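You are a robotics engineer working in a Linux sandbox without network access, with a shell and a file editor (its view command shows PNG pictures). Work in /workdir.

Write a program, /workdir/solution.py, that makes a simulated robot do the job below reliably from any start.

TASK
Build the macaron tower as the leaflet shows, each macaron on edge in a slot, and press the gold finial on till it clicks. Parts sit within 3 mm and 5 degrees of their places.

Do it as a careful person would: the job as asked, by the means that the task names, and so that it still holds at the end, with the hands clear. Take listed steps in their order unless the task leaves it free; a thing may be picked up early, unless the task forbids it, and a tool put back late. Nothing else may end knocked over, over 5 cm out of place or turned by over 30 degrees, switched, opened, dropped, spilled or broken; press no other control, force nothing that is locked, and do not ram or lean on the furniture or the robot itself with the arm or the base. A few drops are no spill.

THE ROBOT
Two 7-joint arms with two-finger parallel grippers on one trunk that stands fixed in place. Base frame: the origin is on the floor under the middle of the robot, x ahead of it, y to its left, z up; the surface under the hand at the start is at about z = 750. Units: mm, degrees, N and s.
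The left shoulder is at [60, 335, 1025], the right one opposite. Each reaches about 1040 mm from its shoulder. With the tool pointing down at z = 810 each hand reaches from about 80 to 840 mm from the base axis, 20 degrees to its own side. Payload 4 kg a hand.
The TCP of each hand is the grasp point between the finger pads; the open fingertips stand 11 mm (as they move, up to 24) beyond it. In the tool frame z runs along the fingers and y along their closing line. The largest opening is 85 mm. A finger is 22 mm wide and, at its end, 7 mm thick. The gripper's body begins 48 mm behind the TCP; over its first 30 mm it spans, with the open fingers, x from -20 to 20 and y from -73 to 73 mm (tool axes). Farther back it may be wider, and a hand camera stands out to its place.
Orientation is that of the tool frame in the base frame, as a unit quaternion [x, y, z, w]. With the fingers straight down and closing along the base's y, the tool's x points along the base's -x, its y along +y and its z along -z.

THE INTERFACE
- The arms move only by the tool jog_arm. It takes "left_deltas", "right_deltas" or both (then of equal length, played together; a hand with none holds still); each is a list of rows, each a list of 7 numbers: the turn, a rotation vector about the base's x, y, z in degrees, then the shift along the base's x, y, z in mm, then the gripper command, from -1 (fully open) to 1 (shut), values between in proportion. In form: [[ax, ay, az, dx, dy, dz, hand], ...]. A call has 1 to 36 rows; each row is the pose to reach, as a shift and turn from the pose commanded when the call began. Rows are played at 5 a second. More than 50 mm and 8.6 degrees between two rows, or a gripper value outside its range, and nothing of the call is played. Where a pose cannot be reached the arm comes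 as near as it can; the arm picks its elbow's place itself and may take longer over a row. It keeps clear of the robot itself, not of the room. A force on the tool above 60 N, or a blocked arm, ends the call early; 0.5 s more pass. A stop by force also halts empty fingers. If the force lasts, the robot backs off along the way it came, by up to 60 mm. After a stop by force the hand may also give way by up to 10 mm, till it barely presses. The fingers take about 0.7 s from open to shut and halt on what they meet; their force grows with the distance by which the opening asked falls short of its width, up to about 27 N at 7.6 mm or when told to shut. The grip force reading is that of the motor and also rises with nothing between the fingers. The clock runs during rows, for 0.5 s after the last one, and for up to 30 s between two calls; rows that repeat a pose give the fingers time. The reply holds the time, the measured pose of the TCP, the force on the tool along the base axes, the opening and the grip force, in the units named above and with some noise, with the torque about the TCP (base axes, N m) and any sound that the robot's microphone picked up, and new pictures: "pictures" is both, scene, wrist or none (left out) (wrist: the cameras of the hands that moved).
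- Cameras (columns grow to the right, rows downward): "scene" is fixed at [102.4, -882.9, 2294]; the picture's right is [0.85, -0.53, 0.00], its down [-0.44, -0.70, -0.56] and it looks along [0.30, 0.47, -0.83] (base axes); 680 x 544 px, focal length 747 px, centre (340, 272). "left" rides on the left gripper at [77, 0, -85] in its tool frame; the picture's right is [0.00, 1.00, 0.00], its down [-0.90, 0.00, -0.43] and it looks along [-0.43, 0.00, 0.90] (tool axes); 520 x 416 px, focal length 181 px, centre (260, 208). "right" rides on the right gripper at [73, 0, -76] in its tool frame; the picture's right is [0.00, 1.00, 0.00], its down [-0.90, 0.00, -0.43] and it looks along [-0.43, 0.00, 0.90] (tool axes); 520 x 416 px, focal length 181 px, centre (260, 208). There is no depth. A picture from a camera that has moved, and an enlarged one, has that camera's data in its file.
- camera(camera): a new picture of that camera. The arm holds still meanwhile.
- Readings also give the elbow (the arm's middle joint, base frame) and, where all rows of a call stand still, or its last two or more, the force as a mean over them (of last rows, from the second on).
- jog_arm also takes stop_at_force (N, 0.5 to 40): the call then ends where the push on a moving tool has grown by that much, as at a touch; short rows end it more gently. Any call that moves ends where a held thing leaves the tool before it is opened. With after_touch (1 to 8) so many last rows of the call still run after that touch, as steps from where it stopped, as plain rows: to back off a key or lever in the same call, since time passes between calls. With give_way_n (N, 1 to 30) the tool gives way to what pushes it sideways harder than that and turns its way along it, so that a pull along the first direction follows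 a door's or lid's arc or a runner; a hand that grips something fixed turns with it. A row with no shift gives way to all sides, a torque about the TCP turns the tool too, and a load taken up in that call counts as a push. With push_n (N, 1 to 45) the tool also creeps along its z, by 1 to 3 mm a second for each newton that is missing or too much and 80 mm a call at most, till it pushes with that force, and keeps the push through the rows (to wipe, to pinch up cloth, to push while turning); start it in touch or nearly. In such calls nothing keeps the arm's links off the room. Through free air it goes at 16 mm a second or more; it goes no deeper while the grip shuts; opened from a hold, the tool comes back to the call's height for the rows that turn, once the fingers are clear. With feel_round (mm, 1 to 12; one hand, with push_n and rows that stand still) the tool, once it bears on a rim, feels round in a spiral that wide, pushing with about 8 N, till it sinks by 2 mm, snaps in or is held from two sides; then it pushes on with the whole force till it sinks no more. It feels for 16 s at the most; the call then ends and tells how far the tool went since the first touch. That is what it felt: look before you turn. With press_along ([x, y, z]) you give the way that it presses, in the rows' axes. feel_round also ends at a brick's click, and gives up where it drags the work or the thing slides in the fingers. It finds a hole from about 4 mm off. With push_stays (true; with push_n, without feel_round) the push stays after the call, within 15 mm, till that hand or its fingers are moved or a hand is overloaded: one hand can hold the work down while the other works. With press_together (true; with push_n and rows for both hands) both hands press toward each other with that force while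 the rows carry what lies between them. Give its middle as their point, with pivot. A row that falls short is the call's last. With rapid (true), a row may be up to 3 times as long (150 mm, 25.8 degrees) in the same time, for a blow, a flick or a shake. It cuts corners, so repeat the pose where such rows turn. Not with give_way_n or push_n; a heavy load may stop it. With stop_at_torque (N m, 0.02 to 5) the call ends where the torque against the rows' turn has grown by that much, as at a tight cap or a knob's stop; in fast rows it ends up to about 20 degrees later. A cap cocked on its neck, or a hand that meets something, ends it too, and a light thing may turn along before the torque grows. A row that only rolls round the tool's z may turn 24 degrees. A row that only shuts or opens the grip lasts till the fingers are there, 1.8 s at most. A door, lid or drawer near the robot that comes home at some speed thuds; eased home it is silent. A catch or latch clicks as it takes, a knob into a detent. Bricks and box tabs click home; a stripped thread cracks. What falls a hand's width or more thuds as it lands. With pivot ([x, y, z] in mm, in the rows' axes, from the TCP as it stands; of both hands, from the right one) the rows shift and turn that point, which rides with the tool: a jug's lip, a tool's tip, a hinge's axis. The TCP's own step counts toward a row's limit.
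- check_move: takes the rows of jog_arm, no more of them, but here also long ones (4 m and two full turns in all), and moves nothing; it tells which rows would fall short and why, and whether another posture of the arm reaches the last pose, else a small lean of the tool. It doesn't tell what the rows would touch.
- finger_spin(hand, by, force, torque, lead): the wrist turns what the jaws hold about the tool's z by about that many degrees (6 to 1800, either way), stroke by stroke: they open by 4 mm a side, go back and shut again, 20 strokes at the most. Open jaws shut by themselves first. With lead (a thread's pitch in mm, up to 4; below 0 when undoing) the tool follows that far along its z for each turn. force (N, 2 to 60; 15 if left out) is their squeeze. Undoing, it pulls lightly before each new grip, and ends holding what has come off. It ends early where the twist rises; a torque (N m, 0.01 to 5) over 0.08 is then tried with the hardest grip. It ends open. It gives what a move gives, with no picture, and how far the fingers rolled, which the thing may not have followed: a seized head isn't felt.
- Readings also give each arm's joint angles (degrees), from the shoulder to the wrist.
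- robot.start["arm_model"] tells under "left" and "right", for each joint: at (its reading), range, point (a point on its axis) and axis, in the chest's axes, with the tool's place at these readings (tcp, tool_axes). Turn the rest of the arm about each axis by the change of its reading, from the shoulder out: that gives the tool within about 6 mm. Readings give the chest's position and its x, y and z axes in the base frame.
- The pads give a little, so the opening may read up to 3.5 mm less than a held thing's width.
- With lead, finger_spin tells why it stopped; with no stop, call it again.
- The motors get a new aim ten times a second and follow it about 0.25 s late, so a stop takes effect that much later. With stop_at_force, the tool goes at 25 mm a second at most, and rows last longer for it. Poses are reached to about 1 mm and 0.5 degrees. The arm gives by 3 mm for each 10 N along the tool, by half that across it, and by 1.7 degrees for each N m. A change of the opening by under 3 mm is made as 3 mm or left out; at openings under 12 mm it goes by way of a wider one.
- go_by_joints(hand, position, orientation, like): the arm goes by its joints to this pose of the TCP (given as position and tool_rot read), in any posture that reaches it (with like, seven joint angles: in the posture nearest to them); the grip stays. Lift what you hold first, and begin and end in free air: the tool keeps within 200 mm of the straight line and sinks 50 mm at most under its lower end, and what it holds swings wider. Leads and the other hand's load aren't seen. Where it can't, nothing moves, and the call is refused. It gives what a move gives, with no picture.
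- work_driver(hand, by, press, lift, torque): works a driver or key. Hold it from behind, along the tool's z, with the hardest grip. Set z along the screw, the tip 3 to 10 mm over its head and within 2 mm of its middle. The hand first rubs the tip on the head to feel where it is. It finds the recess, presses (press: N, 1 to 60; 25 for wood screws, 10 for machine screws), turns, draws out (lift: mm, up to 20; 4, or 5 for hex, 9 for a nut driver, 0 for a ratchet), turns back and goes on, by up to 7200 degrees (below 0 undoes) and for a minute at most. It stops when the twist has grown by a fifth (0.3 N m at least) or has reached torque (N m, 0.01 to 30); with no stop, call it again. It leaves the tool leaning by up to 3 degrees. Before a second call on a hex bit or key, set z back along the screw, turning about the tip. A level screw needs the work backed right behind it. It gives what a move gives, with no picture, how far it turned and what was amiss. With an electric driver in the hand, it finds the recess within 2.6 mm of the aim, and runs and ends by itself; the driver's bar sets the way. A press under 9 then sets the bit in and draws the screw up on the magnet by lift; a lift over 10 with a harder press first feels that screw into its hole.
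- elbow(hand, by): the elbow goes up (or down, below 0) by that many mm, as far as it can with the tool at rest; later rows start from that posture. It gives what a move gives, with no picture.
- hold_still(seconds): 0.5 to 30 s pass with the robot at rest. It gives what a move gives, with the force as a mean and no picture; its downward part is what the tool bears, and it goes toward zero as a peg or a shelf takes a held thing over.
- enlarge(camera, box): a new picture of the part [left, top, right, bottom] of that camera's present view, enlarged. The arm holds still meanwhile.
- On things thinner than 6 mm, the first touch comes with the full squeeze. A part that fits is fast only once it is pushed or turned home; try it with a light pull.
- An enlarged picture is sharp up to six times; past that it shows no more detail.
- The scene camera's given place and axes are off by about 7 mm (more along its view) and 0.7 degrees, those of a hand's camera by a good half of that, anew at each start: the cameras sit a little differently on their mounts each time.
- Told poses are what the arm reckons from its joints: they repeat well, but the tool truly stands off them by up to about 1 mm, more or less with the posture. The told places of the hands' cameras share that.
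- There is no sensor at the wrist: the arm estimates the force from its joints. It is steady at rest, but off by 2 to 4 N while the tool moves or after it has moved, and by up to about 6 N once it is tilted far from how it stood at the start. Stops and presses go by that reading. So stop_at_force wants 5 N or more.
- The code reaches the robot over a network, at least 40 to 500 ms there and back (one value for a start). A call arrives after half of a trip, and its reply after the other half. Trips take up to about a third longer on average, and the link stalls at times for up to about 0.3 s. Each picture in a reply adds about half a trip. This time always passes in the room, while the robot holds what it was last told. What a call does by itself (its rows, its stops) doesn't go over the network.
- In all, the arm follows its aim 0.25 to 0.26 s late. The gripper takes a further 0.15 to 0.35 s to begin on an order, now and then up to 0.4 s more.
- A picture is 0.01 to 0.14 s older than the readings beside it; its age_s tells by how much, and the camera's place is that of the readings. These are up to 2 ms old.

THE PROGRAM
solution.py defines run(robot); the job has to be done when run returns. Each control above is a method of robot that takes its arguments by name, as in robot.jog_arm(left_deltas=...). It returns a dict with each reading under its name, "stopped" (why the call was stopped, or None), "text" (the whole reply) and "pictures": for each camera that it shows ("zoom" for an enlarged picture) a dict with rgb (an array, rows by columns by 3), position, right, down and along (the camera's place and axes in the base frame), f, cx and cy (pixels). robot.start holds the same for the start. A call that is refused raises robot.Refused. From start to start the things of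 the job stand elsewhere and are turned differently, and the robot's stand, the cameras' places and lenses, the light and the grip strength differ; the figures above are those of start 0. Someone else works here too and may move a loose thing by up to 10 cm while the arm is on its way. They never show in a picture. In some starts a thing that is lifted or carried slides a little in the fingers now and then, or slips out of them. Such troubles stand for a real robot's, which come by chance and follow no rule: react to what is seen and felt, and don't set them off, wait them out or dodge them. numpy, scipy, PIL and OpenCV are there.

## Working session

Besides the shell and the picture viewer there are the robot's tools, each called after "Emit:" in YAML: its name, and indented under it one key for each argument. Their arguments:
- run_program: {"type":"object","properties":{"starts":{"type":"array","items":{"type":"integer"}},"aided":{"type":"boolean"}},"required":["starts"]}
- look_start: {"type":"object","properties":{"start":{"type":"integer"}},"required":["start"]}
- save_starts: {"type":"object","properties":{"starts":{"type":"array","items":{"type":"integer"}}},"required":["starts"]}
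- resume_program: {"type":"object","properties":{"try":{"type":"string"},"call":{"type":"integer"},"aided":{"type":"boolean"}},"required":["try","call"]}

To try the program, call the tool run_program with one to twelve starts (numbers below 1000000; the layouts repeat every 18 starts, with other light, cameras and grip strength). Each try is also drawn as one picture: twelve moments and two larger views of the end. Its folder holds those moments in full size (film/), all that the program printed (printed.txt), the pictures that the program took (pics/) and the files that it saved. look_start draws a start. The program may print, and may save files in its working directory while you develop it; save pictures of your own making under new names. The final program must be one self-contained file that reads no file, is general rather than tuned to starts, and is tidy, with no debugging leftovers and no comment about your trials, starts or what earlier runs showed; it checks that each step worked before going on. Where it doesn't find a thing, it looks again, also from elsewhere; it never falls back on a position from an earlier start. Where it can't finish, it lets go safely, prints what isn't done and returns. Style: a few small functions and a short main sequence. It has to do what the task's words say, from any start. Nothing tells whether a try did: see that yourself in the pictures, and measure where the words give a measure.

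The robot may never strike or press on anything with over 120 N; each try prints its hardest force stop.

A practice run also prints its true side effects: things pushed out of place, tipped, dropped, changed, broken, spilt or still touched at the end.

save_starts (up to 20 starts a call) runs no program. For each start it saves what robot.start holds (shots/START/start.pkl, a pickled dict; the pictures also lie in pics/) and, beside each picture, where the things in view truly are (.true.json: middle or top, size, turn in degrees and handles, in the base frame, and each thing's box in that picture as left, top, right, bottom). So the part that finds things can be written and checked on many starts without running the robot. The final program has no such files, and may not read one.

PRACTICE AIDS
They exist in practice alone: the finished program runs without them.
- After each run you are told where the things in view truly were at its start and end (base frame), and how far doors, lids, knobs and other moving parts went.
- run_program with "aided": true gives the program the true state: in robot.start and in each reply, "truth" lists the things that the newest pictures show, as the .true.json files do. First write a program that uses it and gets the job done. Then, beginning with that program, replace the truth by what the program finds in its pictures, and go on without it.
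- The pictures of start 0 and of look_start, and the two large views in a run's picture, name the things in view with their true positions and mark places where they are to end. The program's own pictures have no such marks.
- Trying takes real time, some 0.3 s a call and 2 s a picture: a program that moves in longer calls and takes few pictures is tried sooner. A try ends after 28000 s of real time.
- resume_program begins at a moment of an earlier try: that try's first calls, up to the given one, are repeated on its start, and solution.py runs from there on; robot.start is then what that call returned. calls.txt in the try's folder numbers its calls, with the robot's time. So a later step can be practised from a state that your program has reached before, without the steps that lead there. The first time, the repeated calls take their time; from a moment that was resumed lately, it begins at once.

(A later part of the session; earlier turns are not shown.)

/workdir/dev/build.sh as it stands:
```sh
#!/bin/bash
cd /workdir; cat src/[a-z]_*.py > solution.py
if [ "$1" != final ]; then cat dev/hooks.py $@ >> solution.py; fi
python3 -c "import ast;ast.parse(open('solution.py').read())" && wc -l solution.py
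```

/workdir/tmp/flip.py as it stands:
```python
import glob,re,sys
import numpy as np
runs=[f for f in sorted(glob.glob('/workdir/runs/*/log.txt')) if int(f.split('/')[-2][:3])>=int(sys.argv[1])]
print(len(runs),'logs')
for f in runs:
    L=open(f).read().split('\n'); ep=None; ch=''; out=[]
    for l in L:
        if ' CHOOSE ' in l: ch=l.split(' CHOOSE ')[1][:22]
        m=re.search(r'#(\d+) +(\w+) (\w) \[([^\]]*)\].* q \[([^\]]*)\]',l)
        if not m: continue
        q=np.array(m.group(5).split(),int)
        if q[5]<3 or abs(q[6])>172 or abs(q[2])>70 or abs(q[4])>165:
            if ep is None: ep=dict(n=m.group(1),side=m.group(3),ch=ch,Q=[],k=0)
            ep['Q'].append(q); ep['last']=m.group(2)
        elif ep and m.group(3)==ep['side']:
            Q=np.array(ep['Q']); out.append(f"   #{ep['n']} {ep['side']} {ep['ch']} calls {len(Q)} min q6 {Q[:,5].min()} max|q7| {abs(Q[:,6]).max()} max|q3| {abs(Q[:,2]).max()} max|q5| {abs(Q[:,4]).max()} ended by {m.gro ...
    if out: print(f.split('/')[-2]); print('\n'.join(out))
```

Emit:
run_program:
  starts: [936,954,938,939,940,943,944,946,949,950,953,947]
  aided: true

```text
start 936: the program ran to its end; ended at 1228 s after 870 calls; force stops 0; side effects: none; picture: runs/079_start936/film.png
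truly, at the start (base frame, mm): tower base middle [640.0, -13.0, 773.0], turned -80.0 degrees; tower column middle [435.0, 233.0, 776.0], turned -134.0 degrees; large tier middle [768.0, 252.0, 768.0], turned -90.0 degrees; tower column middle [521.0, -397.0, 776.0], turned -154.0 degrees; small tier middle [753.0, -338.0, 768.0], turned -76.0 degrees; purple macaron middle [559.0, 274.0, 780.0], turned 3.0 degrees; purple macaron middle [483.0, -258.0, 780.0], turned 11.0 degrees; purple macaron middle [639.0, 162.0, 780.0], turned 3.0 degrees; purple macaron middle [545.0, -187.0, 780.0], turned 11.0 degrees; purple macaron middle [565.0, 158.0, 780.0], turned 3.0 degrees; teal macaron middle [556.0, -244.0, 780.0], turned 11.0 degrees; teal macaron middle [562.0, 216.0, 780.0], turned 3.0 degrees; teal macaron middle [633.0, 278.0, 780.0], turned 3.0 degrees; teal macaron middle [494.0, -315.0, 780.0], turned 11.0 degrees; white macaron middle [473.0, -201.0, 780.0], turned 11.0 degrees; white macaron middle [636.0, 220.0, 780.0], turned 3.0 degrees
truly, at the end (base frame, mm): tower base middle [639.0, -13.0, 773.0], turned -80.0 degrees; tower column middle [640.0, -14.0, 874.0], turned -46.0 degrees; large tier middle [640.0, -14.0, 842.0], turned -80.0 degrees; small tier middle [641.0, -13.0, 906.0], turned -79.0 degrees; purple macaron middle [571.0, -26.0, 784.0], turned 9.0 degrees; purple macaron middle [629.0, -83.0, 784.0], turned 80.0 degrees; purple macaron middle [701.0, -43.0, 784.0], turned -26.0 degrees; teal macaron middle [649.0, -66.0, 848.0], turned 100.0 degrees; teal macaron middle [588.0, -23.0, 848.0], turned 10.0 degrees; teal macaron middle [692.0, -5.0, 848.0], turned 10.0 degrees; white macaron middle [653.0, 23.0, 912.0], turned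 71.0 degrees; white macaron middle [666.0, -43.0, 912.0], turned -49.0 degrees; white macaron middle [603.0, -21.0, 912.0], turned 11.0 degrees; tower finial middle [641.0, -13.0, 941.0], turned -140.0 degrees; macaron rack middle [520.0, -251.0, 763.0], turned -79.0 degrees; macaron rack middle [599.0, 218.0, 763.0], turned -87.0 degrees
The tower is built.

start 954: the program ran to its end; ended at 1135 s after 836 calls; force stops 0; side effects: none; picture: runs/079_start954/film.png
truly, at the start (base frame, mm): tower base middle [640.0, -13.0, 773.0], turned -80.0 degrees; tower column middle [435.0, 233.0, 776.0], turned -134.0 degrees; large tier middle [768.0, 252.0, 768.0], turned -90.0 degrees; tower column middle [521.0, -397.0, 776.0], turned -154.0 degrees; small tier middle [753.0, -338.0, 768.0], turned -76.0 degrees; purple macaron middle [559.0, 274.0, 780.0], turned 3.0 degrees; purple macaron middle [483.0, -258.0, 780.0], turned 11.0 degrees; purple macaron middle [639.0, 162.0, 780.0], turned 3.0 degrees; purple macaron middle [545.0, -187.0, 780.0], turned 11.0 degrees; purple macaron middle [565.0, 158.0, 780.0], turned 3.0 degrees; teal macaron middle [556.0, -244.0, 780.0], turned 11.0 degrees; teal macaron middle [562.0, 216.0, 780.0], turned 3.0 degrees; teal macaron middle [633.0, 278.0, 780.0], turned 3.0 degrees; teal macaron middle [494.0, -315.0, 780.0], turned 11.0 degrees; white macaron middle [473.0, -201.0, 780.0], turned 11.0 degrees; white macaron middle [636.0, 220.0, 780.0], turned 3.0 degrees
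truly, at the end (base frame, mm): tower base middle [640.0, -13.0, 773.0], turned -80.0 degrees; large tier middle [640.0, -14.0, 842.0], turned -79.0 degrees; small tier middle [640.0, -14.0, 906.0], turned -79.0 degrees; purple macaron middle [571.0, -26.0, 784.0], turned 10.0 degrees; purple macaron middle [687.0, 36.0, 784.0], turned 46.0 degrees; purple macaron middle [607.0, 47.0, 784.0], turned -62.0 degrees; teal macaron middle [631.0, 38.0, 848.0], turned -79.0 degrees; teal macaron middle [588.0, -24.0, 848.0], turned 11.0 degrees; white macaron middle [652.0, 23.0, 912.0], turned 71.0 degrees; white macaron middle [667.0, -45.0, 912.0], turned -48.0 degrees; white macaron middle [602.0, -22.0, 912.0], turned 11.0 degrees; tower finial middle [640.0, -14.0, 941.0], turned -130.0 degrees; macaron rack middle [520.0, -251.0, 763.0], turned -79.0 degrees; macaron rack middle [599.0, 218.0, 763.0], turned -87.0 degrees
The tower is built.

start 938: the program ran to its end; ended at 1078 s after 944 calls; force stops 0; side effects: none; picture: runs/079_start938/film.png
truly, at the start (base frame, mm): tower base middle [690.0, 49.0, 773.0], turned -176.0 degrees; tower column middle [523.0, 388.0, 776.0], turned 75.0 degrees; large tier middle [832.0, 389.0, 768.0], turned 18.0 degrees; tower column middle [403.0, -264.0, 776.0], turned -7.0 degrees; small tier middle [854.0, -260.0, 768.0], turned 154.0 degrees; purple macaron middle [553.0, 318.0, 780.0], turned 0.0 degrees; purple macaron middle [557.0, -189.0, 780.0], turned -33.0 degrees; purple macaron middle [627.0, 202.0, 780.0], turned 0.0 degrees; purple macaron middle [650.0, -180.0, 780.0], turned -33.0 degrees; purple macaron middle [553.0, 202.0, 780.0], turned 0.0 degrees; teal macaron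 middle [619.0, -229.0, 780.0], turned -33.0 degrees; teal macaron middle [553.0, 260.0, 780.0], turned 0.0 degrees; teal macaron middle [627.0, 318.0, 780.0], turned 0.0 degrees; teal macaron middle [525.0, -238.0, 780.0], turned -33.0 degrees; white macaron middle [588.0, -141.0, 780.0], turned -33.0 degrees; white macaron middle [627.0, 260.0, 780.0], turned 0.0 degrees
truly, at the end (base frame, mm): tower base middle [637.0, 59.0, 773.0], turned -175.0 degrees; large tier middle [637.0, 58.0, 842.0], turned -12.0 degrees; small tier middle [637.0, 58.0, 906.0], turned 138.0 degrees; purple macaron middle [631.0, 129.0, 784.0], turned -85.0 degrees; purple macaron middle [571.0, 76.0, 784.0], turned -13.0 degrees; purple macaron middle [601.0, 1.0, 784.0], turned 59.0 degrees; teal macaron middle [585.0, 69.0, 848.0], turned -12.0 degrees; teal macaron middle [647.0, 111.0, 848.0], turned 78.0 degrees; white macaron middle [596.0, 68.0, 912.0], turned -12.0 degrees; white macaron middle [648.0, 21.0, 912.0], turned -72.0 degrees; white macaron middle [662.0, 87.0, 912.0], turned 47.0 degrees; tower finial middle [637.0, 58.0, 941.0], turned -95.0 degrees; macaron rack middle [590.0, 259.0, 763.0], turned -90.0 degrees; macaron rack middle [588.0, -209.0, 763.0], turned -123.0 degrees
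The tower is built.

start 939: the program ran to its end; ended at 1250 s after 833 calls; force stops 0; side effects: none; picture: runs/079_start939/film.png
truly, at the start (base frame, mm): tower base middle [625.0, -61.0, 773.0], turned 93.0 degrees; tower column middle [508.0, 101.0, 776.0], turned 44.0 degrees; large tier middle [876.0, 292.0, 768.0], turned -11.0 degrees; tower column middle [502.0, -448.0, 776.0], turned -142.0 degrees; small tier middle [684.0, -271.0, 768.0], turned 75.0 degrees; purple macaron middle [598.0, 213.0, 780.0], turned -3.0 degrees; purple macaron middle [456.0, -290.0, 780.0], turned 4.0 degrees; purple macaron middle [667.0, 93.0, 780.0], turned -3.0 degrees; purple macaron middle [526.0, -227.0, 780.0], turned 4.0 degrees; purple macaron middle [593.0, 97.0, 780.0], turned -3.0 degrees; teal macaron middle [530.0, -285.0, 780.0], turned 4.0 degrees; teal macaron middle [595.0, 155.0, 780.0], turned -3.0 degrees; teal macaron middle [672.0, 209.0, 780.0], turned -3.0 degrees; teal macaron middle [461.0, -348.0, 780.0], turned 4.0 degrees; white macaron middle [452.0, -232.0, 780.0], turned 4.0 degrees; white macaron middle [669.0, 151.0, 780.0], turned -3.0 degrees
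truly, at the end (base frame, mm): tower base middle [625.0, -61.0, 773.0], turned 93.0 degrees; large tier middle [625.0, -61.0, 842.0], turned -122.0 degrees; small tier middle [626.0, -61.0, 906.0], turned 119.0 degrees; purple macaron middle [642.0, 6.0, 784.0], turned -105.0 degrees; purple macaron middle [649.0, -125.0, 784.0], turned -69.0 degrees; purple macaron middle [571.0, -105.0, 784.0], turned 39.0 degrees; purple macaron middle [566.0, -25.0, 784.0], turned -33.0 degrees; teal macaron middle [655.0, -15.0, 848.0], turned 58.0 degrees; teal macaron middle [669.0, -90.0, 848.0], turned -32.0 degrees; teal macaron middle [580.0, -34.0, 848.0], turned -32.0 degrees; teal macaron middle [597.0, -106.0, 848.0], turned 58.0 degrees; white macaron middle [660.0, -42.0, 912.0], turned 29.0 degrees; white macaron middle [592.0, -41.0, 912.0], turned -30.0 degrees; white macaron middle [625.0, -100.0, 912.0], turned 89.0 degrees; tower finial middle [626.0, -61.0, 941.0], turned 75.0 degrees; macaron rack middle [493.0, -287.0, 763.0], turned -86.0 degrees
The tower is built.

start 940: the program ran to its end; ended at 1223 s after 908 calls; force stops 0; side effects: none; picture: runs/079_start940/film.png
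truly, at the start (base frame, mm): tower base middle [574.0, -3.0, 773.0], turned -100.0 degrees; tower column middle [739.0, 282.0, 776.0], turned -176.0 degrees; large tier middle [815.0, 93.0, 768.0], turned -79.0 degrees; tower column middle [676.0, -419.0, 776.0], turned 96.0 degrees; small tier middle [798.0, -327.0, 768.0], turned -75.0 degrees; purple macaron middle [594.0, 298.0, 780.0], turned -7.0 degrees; purple macaron middle [566.0, -221.0, 780.0], turned -2.0 degrees; purple macaron middle [653.0, 174.0, 780.0], turned -7.0 degrees; purple macaron middle [642.0, -165.0, 780.0], turned -2.0 degrees; purple macaron middle [580.0, 183.0, 780.0], turned -7.0 degrees; teal macaron middle [640.0, -223.0, 780.0], turned -2.0 degrees; teal macaron middle [587.0, 241.0, 780.0], turned -7.0 degrees; teal macaron middle [668.0, 289.0, 780.0], turned -7.0 degrees; teal macaron middle [564.0, -278.0, 780.0], turned -2.0 degrees; white macaron middle [568.0, -163.0, 780.0], turned -2.0 degrees; white macaron middle [660.0, 231.0, 780.0], turned -7.0 degrees
truly, at the end (base frame, mm): tower base middle [574.0, -3.0, 773.0], turned -100.0 degrees; large tier middle [574.0, -4.0, 842.0], turned -99.0 degrees; small tier middle [575.0, -4.0, 906.0], turned 19.0 degrees; purple macaron middle [565.0, 66.0, 784.0], turned -82.0 degrees; purple macaron middle [542.0, -64.0, 784.0], turned 63.0 degrees; purple macaron middle [505.0, 9.0, 784.0], turned -10.0 degrees; purple macaron middle [622.0, -54.0, 784.0], turned -46.0 degrees; purple macaron middle [637.0, 27.0, 784.0], turned 26.0 degrees; teal macaron middle [629.0, -13.0, 848.0], turned -9.0 degrees; teal macaron middle [582.0, 49.0, 848.0], turned -98.0 degrees; teal macaron middle [520.0, 4.0, 848.0], turned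 -9.0 degrees; teal macaron middle [567.0, -57.0, 848.0], turned 81.0 degrees; white macaron middle [535.0, 4.0, 912.0], turned -10.0 degrees; white macaron middle [588.0, -43.0, 912.0], turned -71.0 degrees; white macaron middle [602.0, 27.0, 912.0], turned 49.0 degrees; tower finial middle [575.0, -4.0, 941.0], turned -109.0 degrees
The tower is built.

start 943: the program ran to its end; ended at 1185 s after 1047 calls; force stops 0; side effects: none; picture: runs/079_start943/film.png
truly, at the start (base frame, mm): tower base middle [612.0, -49.0, 773.0], turned -89.0 degrees; tower column middle [528.0, 335.0, 776.0], turned -113.0 degrees; large tier middle [801.0, 275.0, 768.0], turned -24.0 degrees; tower column middle [698.0, -550.0, 776.0], turned 13.0 degrees; small tier middle [828.0, -391.0, 768.0], turned -135.0 degrees; purple macaron middle [532.0, 230.0, 780.0], turned -10.0 degrees; purple macaron middle [451.0, -298.0, 780.0], turned 34.0 degrees; purple macaron middle [584.0, 103.0, 780.0], turned -10.0 degrees; purple macaron middle [480.0, -208.0, 780.0], turned 34.0 degrees; purple macaron middle [512.0, 116.0, 780.0], turned -10.0 degrees; teal macaron middle [513.0, -256.0, 780.0], turned 34.0 degrees; teal macaron middle [522.0, 173.0, 780.0], turned -10.0 degrees; teal macaron middle [605.0, 217.0, 780.0], turned -10.0 degrees; teal macaron middle [484.0, -346.0, 780.0], turned 34.0 degrees; white macaron middle [419.0, -250.0, 780.0], turned 34.0 degrees; white macaron middle [595.0, 160.0, 780.0], turned -10.0 degrees
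truly, at the end (base frame, mm): tower base middle [612.0, -49.0, 773.0], turned -89.0 degrees; large tier middle [613.0, -49.0, 842.0], turned -88.0 degrees; small tier middle [614.0, -48.0, 906.0], turned -88.0 degrees; purple macaron middle [543.0, -51.0, 784.0], turned 1.0 degrees; purple macaron middle [666.0, -7.0, 784.0], turned 37.0 degrees; purple macaron middle [589.0, 17.0, 784.0], turned -71.0 degrees; purple macaron middle [592.0, -116.0, 784.0], turned 72.0 degrees; purple macaron middle [669.0, -88.0, 784.0], turned -35.0 degrees; teal macaron middle [666.0, -46.0, 848.0], turned 2.0 degrees; teal macaron middle [561.0, -51.0, 848.0], turned 2.0 degrees; teal macaron middle [611.0, 4.0, 848.0], turned -88.0 degrees; teal macaron middle [615.0, -102.0, 848.0], turned 92.0 degrees; white macaron middle [575.0, -50.0, 912.0], turned 2.0 degrees; white macaron middle [636.0, -83.0, 912.0], turned -58.0 degrees; white macaron middle [633.0, -12.0, 912.0], turned 62.0 degrees; tower finial middle [614.0, -48.0, 941.0], turned 129.0 degrees
The tower is built.

start 944: the program ran to its end; ended at 1226 s after 885 calls; force stops 0; side effects: none; picture: runs/079_start944/film.png
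truly, at the start (base frame, mm): tower base middle [701.0, 37.0, 773.0], turned 82.0 degrees; tower column middle [410.0, 263.0, 776.0], turned -82.0 degrees; large tier middle [586.0, 476.0, 768.0], turned 12.0 degrees; tower column middle [592.0, -204.0, 776.0], turned -41.0 degrees; small tier middle [884.0, -275.0, 768.0], turned 98.0 degrees; purple macaron middle [536.0, 310.0, 780.0], turned 13.0 degrees; purple macaron middle [453.0, -69.0, 780.0], turned 9.0 degrees; purple macaron middle [635.0, 214.0, 780.0], turned 13.0 degrees; purple macaron middle [517.0, 0.0, 780.0], turned 9.0 degrees; purple macaron middle [563.0, 197.0, 780.0], turned 13.0 degrees; teal macaron middle [526.0, -58.0, 780.0], turned 9.0 degrees; teal macaron middle [550.0, 254.0, 780.0], turned 13.0 degrees; teal macaron middle [608.0, 327.0, 780.0], turned 13.0 degrees; teal macaron middle [462.0, -127.0, 780.0], turned 9.0 degrees; white macaron middle [444.0, -12.0, 780.0], turned 9.0 degrees; white macaron middle [622.0, 271.0, 780.0], turned 13.0 degrees
truly, at the end (base frame, mm): tower base middle [701.0, 37.0, 773.0], turned 82.0 degrees; large tier middle [702.0, 37.0, 842.0], turned -62.0 degrees; small tier middle [702.0, 38.0, 906.0], turned 177.0 degrees; purple macaron middle [652.0, 85.0, 784.0], turned -44.0 degrees; purple macaron middle [641.0, 5.0, 784.0], turned 28.0 degrees; purple macaron middle [732.0, 99.0, 784.0], turned 64.0 degrees; purple macaron middle [712.0, -31.0, 784.0], turned -81.0 degrees; teal macaron middle [750.0, 62.0, 848.0], turned 28.0 degrees; teal macaron middle [726.0, -11.0, 848.0], turned -62.0 degrees; teal macaron middle [677.0, 84.0, 848.0], turned -63.0 degrees; white macaron middle [735.0, 17.0, 912.0], turned -33.0 degrees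; white macaron middle [704.0, 79.0, 912.0], turned -93.0 degrees; white macaron middle [665.0, 19.0, 912.0], turned 27.0 degrees; tower finial middle [702.0, 38.0, 941.0], turned 95.0 degrees; macaron rack middle [586.0, 262.0, 763.0], turned -77.0 degrees
The tower is built.

start 946: the program ran to its end; ended at 1388 s after 1066 calls; force stops 0; side effects: none; picture: runs/079_start946/film.png
truly, at the start (base frame, mm): tower base middle [722.0, 45.0, 773.0], turned -94.0 degrees; tower column middle [639.0, 414.0, 776.0], turned 11.0 degrees; large tier middle [834.0, 386.0, 768.0], turned -86.0 degrees; tower column middle [592.0, -365.0, 776.0], turned -100.0 degrees; small tier middle [850.0, -330.0, 768.0], turned -143.0 degrees; purple macaron middle [554.0, 308.0, 780.0], turned 15.0 degrees; purple macaron middle [554.0, -213.0, 780.0], turned -3.0 degrees; purple macaron middle [655.0, 215.0, 780.0], turned 15.0 degrees; purple macaron middle [630.0, -159.0, 780.0], turned -3.0 degrees; purple macaron middle [584.0, 196.0, 780.0], turned 15.0 degrees; teal macaron middle [628.0, -217.0, 780.0], turned -3.0 degrees; teal macaron middle [569.0, 252.0, 780.0], turned 15.0 degrees; teal macaron middle [625.0, 327.0, 780.0], turned 15.0 degrees; teal macaron middle [551.0, -271.0, 780.0], turned -3.0 degrees; white macaron middle [556.0, -155.0, 780.0], turned -3.0 degrees; white macaron middle [640.0, 271.0, 780.0], turned 15.0 degrees
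truly, at the end (base frame, mm): tower base middle [722.0, 45.0, 773.0], turned -94.0 degrees; large tier middle [723.0, 45.0, 842.0], turned -95.0 degrees; small tier middle [724.0, 46.0, 906.0], turned -92.0 degrees; purple macaron middle [653.0, 50.0, 784.0], turned -4.0 degrees; purple macaron middle [696.0, -21.0, 784.0], turned 68.0 degrees; purple macaron middle [705.0, 112.0, 784.0], turned -76.0 degrees; purple macaron middle [782.0, 83.0, 784.0], turned 33.0 degrees; purple macaron middle [777.0, 0.0, 784.0], turned -40.0 degrees; teal macaron middle [668.0, 49.0, 848.0], turned -5.0 degrees; teal macaron middle [727.0, 100.0, 848.0], turned 86.0 degrees; teal macaron middle [777.0, 41.0, 848.0], turned -6.0 degrees; teal macaron middle [719.0, -7.0, 848.0], turned 86.0 degrees; white macaron middle [746.0, 81.0, 912.0], turned 58.0 degrees; white macaron middle [742.0, 12.0, 912.0], turned -63.0 degrees; white macaron middle [683.0, 48.0, 912.0], turned -2.0 degrees; tower finial middle [724.0, 46.0, 941.0], turned 143.0 degrees
The tower is built.

start 949: the program ran to its end; ended at 1230 s after 900 calls; force stops 0; side effects: none; picture: runs/079_start949/film.png
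truly, at the start (base frame, mm): tower base middle [723.0, 44.0, 773.0], turned -94.0 degrees; tower column middle [742.0, 447.0, 776.0], turned -145.0 degrees; large tier middle [769.0, 264.0, 768.0], turned -73.0 degrees; tower column middle [456.0, -285.0, 776.0], turned -122.0 degrees; small tier middle [800.0, -151.0, 768.0], turned 173.0 degrees; purple macaron middle [498.0, 237.0, 780.0], turned -5.0 degrees; purple macaron middle [604.0, -193.0, 780.0], turned 3.0 degrees; purple macaron middle [562.0, 115.0, 780.0], turned -5.0 degrees; purple macaron middle [675.0, -132.0, 780.0], turned 3.0 degrees; purple macaron middle [489.0, 121.0, 780.0], turned -5.0 degrees; teal macaron middle [678.0, -190.0, 780.0], turned 3.0 degrees; teal macaron middle [493.0, 179.0, 780.0], turned -5.0 degrees; teal macaron middle [572.0, 231.0, 780.0], turned -5.0 degrees; teal macaron middle [607.0, -251.0, 780.0], turned 3.0 degrees; white macaron middle [601.0, -135.0, 780.0], turned 3.0 degrees; white macaron middle [567.0, 173.0, 780.0], turned -5.0 degrees
truly, at the end (base frame, mm): tower base middle [723.0, 44.0, 773.0], turned -94.0 degrees; large tier middle [724.0, 44.0, 842.0], turned -94.0 degrees; small tier middle [725.0, 44.0, 906.0], turned 148.0 degrees; purple macaron middle [706.0, 111.0, 784.0], turned -76.0 degrees; purple macaron middle [697.0, -22.0, 784.0], turned 68.0 degrees; purple macaron middle [655.0, 49.0, 784.0], turned -4.0 degrees; purple macaron middle [783.0, 81.0, 784.0], turned 32.0 degrees; purple macaron middle [776.0, -1.0, 784.0], turned -39.0 degrees; teal macaron middle [668.0, 47.0, 848.0], turned -4.0 degrees; teal macaron middle [776.0, 39.0, 848.0], turned -4.0 degrees; teal macaron middle [727.0, 97.0, 848.0], turned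 -94.0 degrees; teal macaron middle [721.0, -11.0, 848.0], turned 86.0 degrees; white macaron middle [685.0, 44.0, 912.0], turned -1.0 degrees; white macaron middle [743.0, 8.0, 912.0], turned -61.0 degrees; white macaron middle [746.0, 77.0, 912.0], turned 59.0 degrees; tower finial middle [725.0, 44.0, 941.0], turned -18.0 degrees
The tower is built.

start 950: the program ran to its end; ended at 992 s after 896 calls; force stops 0; side effects: none; picture: runs/079_start950/film.png
truly, at the start (base frame, mm): tower base middle [689.0, 98.0, 773.0], turned -92.0 degrees; tower column middle [466.0, 397.0, 776.0], turned -176.0 degrees; large tier middle [795.0, 369.0, 768.0], turned -93.0 degrees; tower column middle [809.0, -108.0, 776.0], turned 68.0 degrees; small tier middle [859.0, -227.0, 768.0], turned 166.0 degrees; purple macaron middle [550.0, 361.0, 780.0], turned 0.0 degrees; purple macaron middle [545.0, -119.0, 780.0], turned -33.0 degrees; purple macaron middle [623.0, 244.0, 780.0], turned 0.0 degrees; purple macaron middle [639.0, -111.0, 780.0], turned -33.0 degrees; purple macaron middle [549.0, 245.0, 780.0], turned 0.0 degrees; teal macaron middle [607.0, -159.0, 780.0], turned -33.0 degrees; teal macaron middle [549.0, 303.0, 780.0], turned 0.0 degrees; teal macaron middle [624.0, 360.0, 780.0], turned 0.0 degrees; teal macaron middle [513.0, -167.0, 780.0], turned -33.0 degrees; white macaron middle [577.0, -70.0, 780.0], turned -33.0 degrees; white macaron middle [623.0, 302.0, 780.0], turned 0.0 degrees
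truly, at the end (base frame, mm): tower base middle [689.0, 98.0, 773.0], turned -92.0 degrees; large tier middle [689.0, 98.0, 842.0], turned -94.0 degrees; small tier middle [690.0, 98.0, 906.0], turned 147.0 degrees; purple macaron middle [619.0, 100.0, 784.0], turned -1.0 degrees; purple macaron middle [664.0, 31.0, 784.0], turned 70.0 degrees; purple macaron middle [743.0, 56.0, 784.0], turned -38.0 degrees; teal macaron middle [634.0, 102.0, 848.0], turned -4.0 degrees; teal macaron middle [742.0, 94.0, 848.0], turned -4.0 degrees; teal macaron middle [686.0, 44.0, 848.0], turned 87.0 degrees; white macaron middle [651.0, 99.0, 912.0], turned -2.0 degrees; white macaron middle [707.0, 63.0, 912.0], turned -63.0 degrees; white macaron middle [712.0, 133.0, 912.0], turned 57.0 degrees; tower finial middle [690.0, 98.0, 941.0], turned -95.0 degrees; macaron rack middle [586.0, 302.0, 763.0], turned -91.0 degrees; macaron rack middle [576.0, -139.0, 763.0], turned -123.0 degrees
The tower is built.

start 953: the program ran to its end; ended at 1025 s after 842 calls; force stops 0; side effects: none; picture: runs/079_start953/film.png
truly, at the start (base frame, mm): tower base middle [620.0, -69.0, 773.0], turned -97.0 degrees; tower column middle [611.0, 333.0, 776.0], turned -94.0 degrees; large tier middle [747.0, 226.0, 768.0], turned -92.0 degrees; tower column middle [515.0, -443.0, 776.0], turned 3.0 degrees; small tier middle [777.0, -396.0, 768.0], turned -124.0 degrees; purple macaron middle [470.0, 195.0, 780.0], turned 28.0 degrees; purple macaron middle [487.0, -299.0, 780.0], turned -1.0 degrees; purple macaron middle [590.0, 127.0, 780.0], turned 28.0 degrees; purple macaron middle [561.0, -242.0, 780.0], turned -1.0 degrees; purple macaron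 middle [524.0, 93.0, 780.0], turned 28.0 degrees; teal macaron middle [561.0, -300.0, 780.0], turned -1.0 degrees; teal macaron middle [497.0, 144.0, 780.0], turned 28.0 degrees; teal macaron middle [535.0, 230.0, 780.0], turned 28.0 degrees; teal macaron middle [486.0, -357.0, 780.0], turned -1.0 degrees; white macaron middle [487.0, -241.0, 780.0], turned -1.0 degrees; white macaron middle [562.0, 179.0, 780.0], turned 28.0 degrees
truly, at the end (base frame, mm): tower base middle [620.0, -69.0, 773.0], turned -97.0 degrees; large tier middle [620.0, -70.0, 842.0], turned -95.0 degrees; small tier middle [620.0, -70.0, 906.0], turned -97.0 degrees; purple macaron middle [551.0, -61.0, 784.0], turned -7.0 degrees; purple macaron middle [682.0, -34.0, 784.0], turned 30.0 degrees; purple macaron middle [606.0, -2.0, 784.0], turned -79.0 degrees; purple macaron middle [591.0, -133.0, 784.0], turned 66.0 degrees; purple macaron middle [673.0, -117.0, 784.0], turned -43.0 degrees; teal macaron middle [616.0, -124.0, 848.0], turned 85.0 degrees; teal macaron middle [624.0, -17.0, 848.0], turned -95.0 degrees; teal macaron middle [567.0, -66.0, 848.0], turned -5.0 degrees; teal macaron middle [675.0, -75.0, 848.0], turned -5.0 degrees; white macaron middle [645.0, -37.0, 912.0], turned 53.0 degrees; white macaron middle [635.0, -106.0, 912.0], turned -65.0 degrees; white macaron middle [582.0, -65.0, 912.0], turned -7.0 degrees; tower finial middle [620.0, -70.0, 941.0], turned 101.0 degrees
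The tower is built.

start 947: the program ran to its end; ended at 1088 s after 851 calls; force stops 0; side effects: none; picture: runs/079_start947/film.png
truly, at the start (base frame, mm): tower base middle [696.0, 36.0, 773.0], turned -92.0 degrees; tower column middle [815.0, 423.0, 776.0], turned -82.0 degrees; large tier middle [857.0, 292.0, 768.0], turned -89.0 degrees; tower column middle [666.0, -437.0, 776.0], turned 85.0 degrees; small tier middle [867.0, -319.0, 768.0], turned 2.0 degrees; purple macaron middle [644.0, 343.0, 780.0], turned -10.0 degrees; purple macaron middle [653.0, -180.0, 780.0], turned 0.0 degrees; purple macaron middle [697.0, 216.0, 780.0], turned -10.0 degrees; purple macaron middle [727.0, -122.0, 780.0], turned 0.0 degrees; purple macaron middle [624.0, 229.0, 780.0], turned -10.0 degrees; teal macaron middle [727.0, -180.0, 780.0], turned 0.0 degrees; teal macaron middle [634.0, 286.0, 780.0], turned -10.0 degrees; teal macaron middle [717.0, 331.0, 780.0], turned -10.0 degrees; teal macaron middle [653.0, -238.0, 780.0], turned 0.0 degrees; white macaron middle [653.0, -122.0, 780.0], turned 0.0 degrees; white macaron middle [707.0, 273.0, 780.0], turned -10.0 degrees
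truly, at the end (base frame, mm): tower base middle [696.0, 36.0, 773.0], turned -92.0 degrees; tower column middle [697.0, 36.0, 874.0], turned 137.0 degrees; large tier middle [696.0, 37.0, 842.0], turned -92.0 degrees; small tier middle [697.0, 36.0, 906.0], turned 29.0 degrees; purple macaron middle [627.0, 38.0, 784.0], turned -2.0 degrees; purple macaron middle [754.0, 75.0, 784.0], turned 34.0 degrees; purple macaron middle [750.0, -6.0, 784.0], turned -38.0 degrees; purple macaron middle [672.0, -29.0, 784.0], turned 70.0 degrees; purple macaron middle [676.0, 102.0, 784.0], turned -74.0 degrees; teal macaron middle [694.0, -19.0, 848.0], turned 88.0 degrees; teal macaron middle [749.0, 34.0, 848.0], turned -2.0 degrees; teal macaron middle [698.0, 92.0, 848.0], turned -92.0 degrees; teal macaron middle [643.0, 38.0, 848.0], turned -2.0 degrees; white macaron middle [656.0, 37.0, 912.0], turned -1.0 degrees; white macaron middle [716.0, 3.0, 912.0], turned -61.0 degrees; white macaron middle [718.0, 70.0, 912.0], turned 59.0 degrees
The tower is built.
```

```bash
cd /workdir; for f in runs/079*/log.txt; do echo "== $(basename $(dirname $f))"; grep -E 'SHORT|GAVEUP|TROUBLE' $f | sed -E 's/ +/ /g' | cut -c1-150 | head -8; done; python3 tmp/flip.py 79
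```

```text
== 079_start936
1052s #773 GAVEUP [-52.8 47.7 -44.2 115.4 -72.8 -7.9 117.7]
1100s #793 TROUBLE the fingers missed the finial
1222s #867 SHORT press_home next_step persist [ 2. 1.6 17.1 0.6 -1.1 0. ] [23.9 36.5 -2.9 62.4 -5.4 62.2 20.8]
== 079_start938
58s #35 TROUBLE the base is no longer where it was
497s #426 TROUBLE the large tier slipped out of the fingers
1073s #941 SHORT press_home next_step persist [ 1.2 -0.6 13. -0.3 -0.7 0. ] [23.9 40.6 -1.4 51.8 -0.1 77.7 5.5]
== 079_start939
1243s #830 SHORT press_home next_step persist [ 1.5 0.8 14.5 0.4 -0.6 0. ] [24.1 38.6 -1.7 55.9 0.3 75. 4.9]
== 079_start940
1070s #818 TROUBLE the finial slipped out of the fingers
1217s #905 SHORT press_home next_step persist [ 0.9 1.2 14.6 0.5 -0.7 0. ] [30. 36.2 -2.4 60.2 -0.7 73.7 13.3]
== 079_start943
409s #376 TROUBLE the fingers missed the large tier
743s #692 TROUBLE the small tier slipped out of the fingers
1005s #931 TROUBLE the finial is not where it was
1180s #1044 SHORT press_home next_step persist [ 1.4 1. 14.7 0.3 -0.6 0. ] [26. 37.8 -0.9 57.3 -0.1 74.7 3.4]
== 079_start944
833s #617 TROUBLE the small tier slipped out of the fingers
1219s #882 SHORT press_home next_step persist [ 1.5 -0.9 16. -0.5 -0.9 -0.1] [23.2 42.3 -0.6 51.9 -1.7 65.3 6.7]
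== 079_start946
849s #666 TROUBLE the column slipped out of the fingers
1382s #1063 SHORT press_home next_step persist [ 2.5 -1.5 16.9 -0.5 -1. -0.1] [22.2 45.7 0.6 45.2 -3.2 69.1 9.1]
== 079_start947
969s #778 SHORT swing swing swing [-11.2 -23.1 -0.6 -2.6 4.8 -6.1] [ 1.1 49.4 -4.9 34.2 -2.6 117.4 -8.8]
1082s #848 SHORT press_home next_step persist [ 2. -1. 16.2 -0.4 -1.1 0. ] [23.3 41.8 -0.3 52.6 -2.5 65.1 7.1]
== 079_start949
1223s #897 SHORT press_home next_step persist [ 1.5 -0.6 16.5 -0.4 -0.9 0.1] [22. 45.8 -0.1 44.9 -2.9 69. 8.5]
== 079_start950
987s #893 SHORT press_home next_step persist [ 1.7 -0.9 14.9 -0.4 -0.9 -0. ] [19.1 37.1 1.3 61.1 -5.2 61.4 13.5]
== 079_start953
1020s #839 SHORT press_home next_step persist [ 1.5 0.4 14.9 0.3 -0.7 -0. ] [23.4 37.3 -1.9 58.3 0.3 74.2 4.9]
== 079_start954
1040s #780 GAVEUP [-55.8 50.5 -49.2 115.6 -72.9 -11.7 120.1]
1130s #833 SHORT press_home next_step persist [ 2.1 1.4 15.3 0.6 -0.9 -0. ] [24.6 36.4 -1.6 62.5 -6.3 61.8 21.2]
12 logs
079_start936
   #763 r finial right cost 3.07 calls 7 min q6 -19 max|q7| 121 max|q3| 52 max|q5| 75 ended by jog
079_start954
   #770 r finial right cost 3.02 calls 7 min q6 -21 max|q7| 126 max|q3| 54 max|q5| 80 ended by jog
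```

```bash
cd /workdir && n=$(grep -n 'TROUBLE the fingers missed' runs/079_start936/log.txt | cut -d: -f1); sed -n "$((n-8)),$((n+45))p" runs/079_start936/log.txt | grep -E 'finial' | sed -E 's/ +/ /g' | cut -c1-170 | head; dev/build.sh final; grep -c -E 'truth|pickle|_log' solution.py; awk 'length>120' solution.py | wc -l; cp solution.py tmp/final_v32.py; rm -rf tmp/src_v32; cp -r src tmp/src_v32; python3 -m pyflakes solution.py 2>&1 | head -3
```

```text
1090s #788 SEE 0.90 63 finial [448.5 -5. 779. ] tilt 0.0 az -93
1100s #793 TROUBLE the fingers missed the finial
1100s #793 PRINT Trying again: the fingers missed the finial.
1106s #797 SEAT 0.00 63 finial [640.2 -13. 940.7] tilt 0.2 az -80
1117s #806 SEE 0.97 78 finial [392.8 -67.2 779. ] tilt 0.0 az -74
1152s #822 SEE2 0.95 57 finial [390.6 -67.4 779. ] tilt 0.0 az 82
1152s #822 CHOOSE finial right cost 0.50 seat True mid 55 at [390.6 -67.4 792.5] lean 20 camz -0.34 head -9 width 31 depth 10.0 cpu 0.4
1162s #828 SEE 1.00 76 finial [390.4 -67.3 779. ] tilt 0.0 az 118
1173s #835 FIT check_grip 0.96 75 d [ 0.1 0.3 0. -0.4 0.5 0.2] finial [390.5 -67.4 823.8] tilt 0.7 az 126
1173s #835 PLAN_CARRY finial from 850 [395.5 -67.9] in [21.8 0. ] low 935 1048 stops 3 turn 80 safe 1047 cpu 0.1
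1297 solution.py
0
0
python3.13: No module named pyflakes
```

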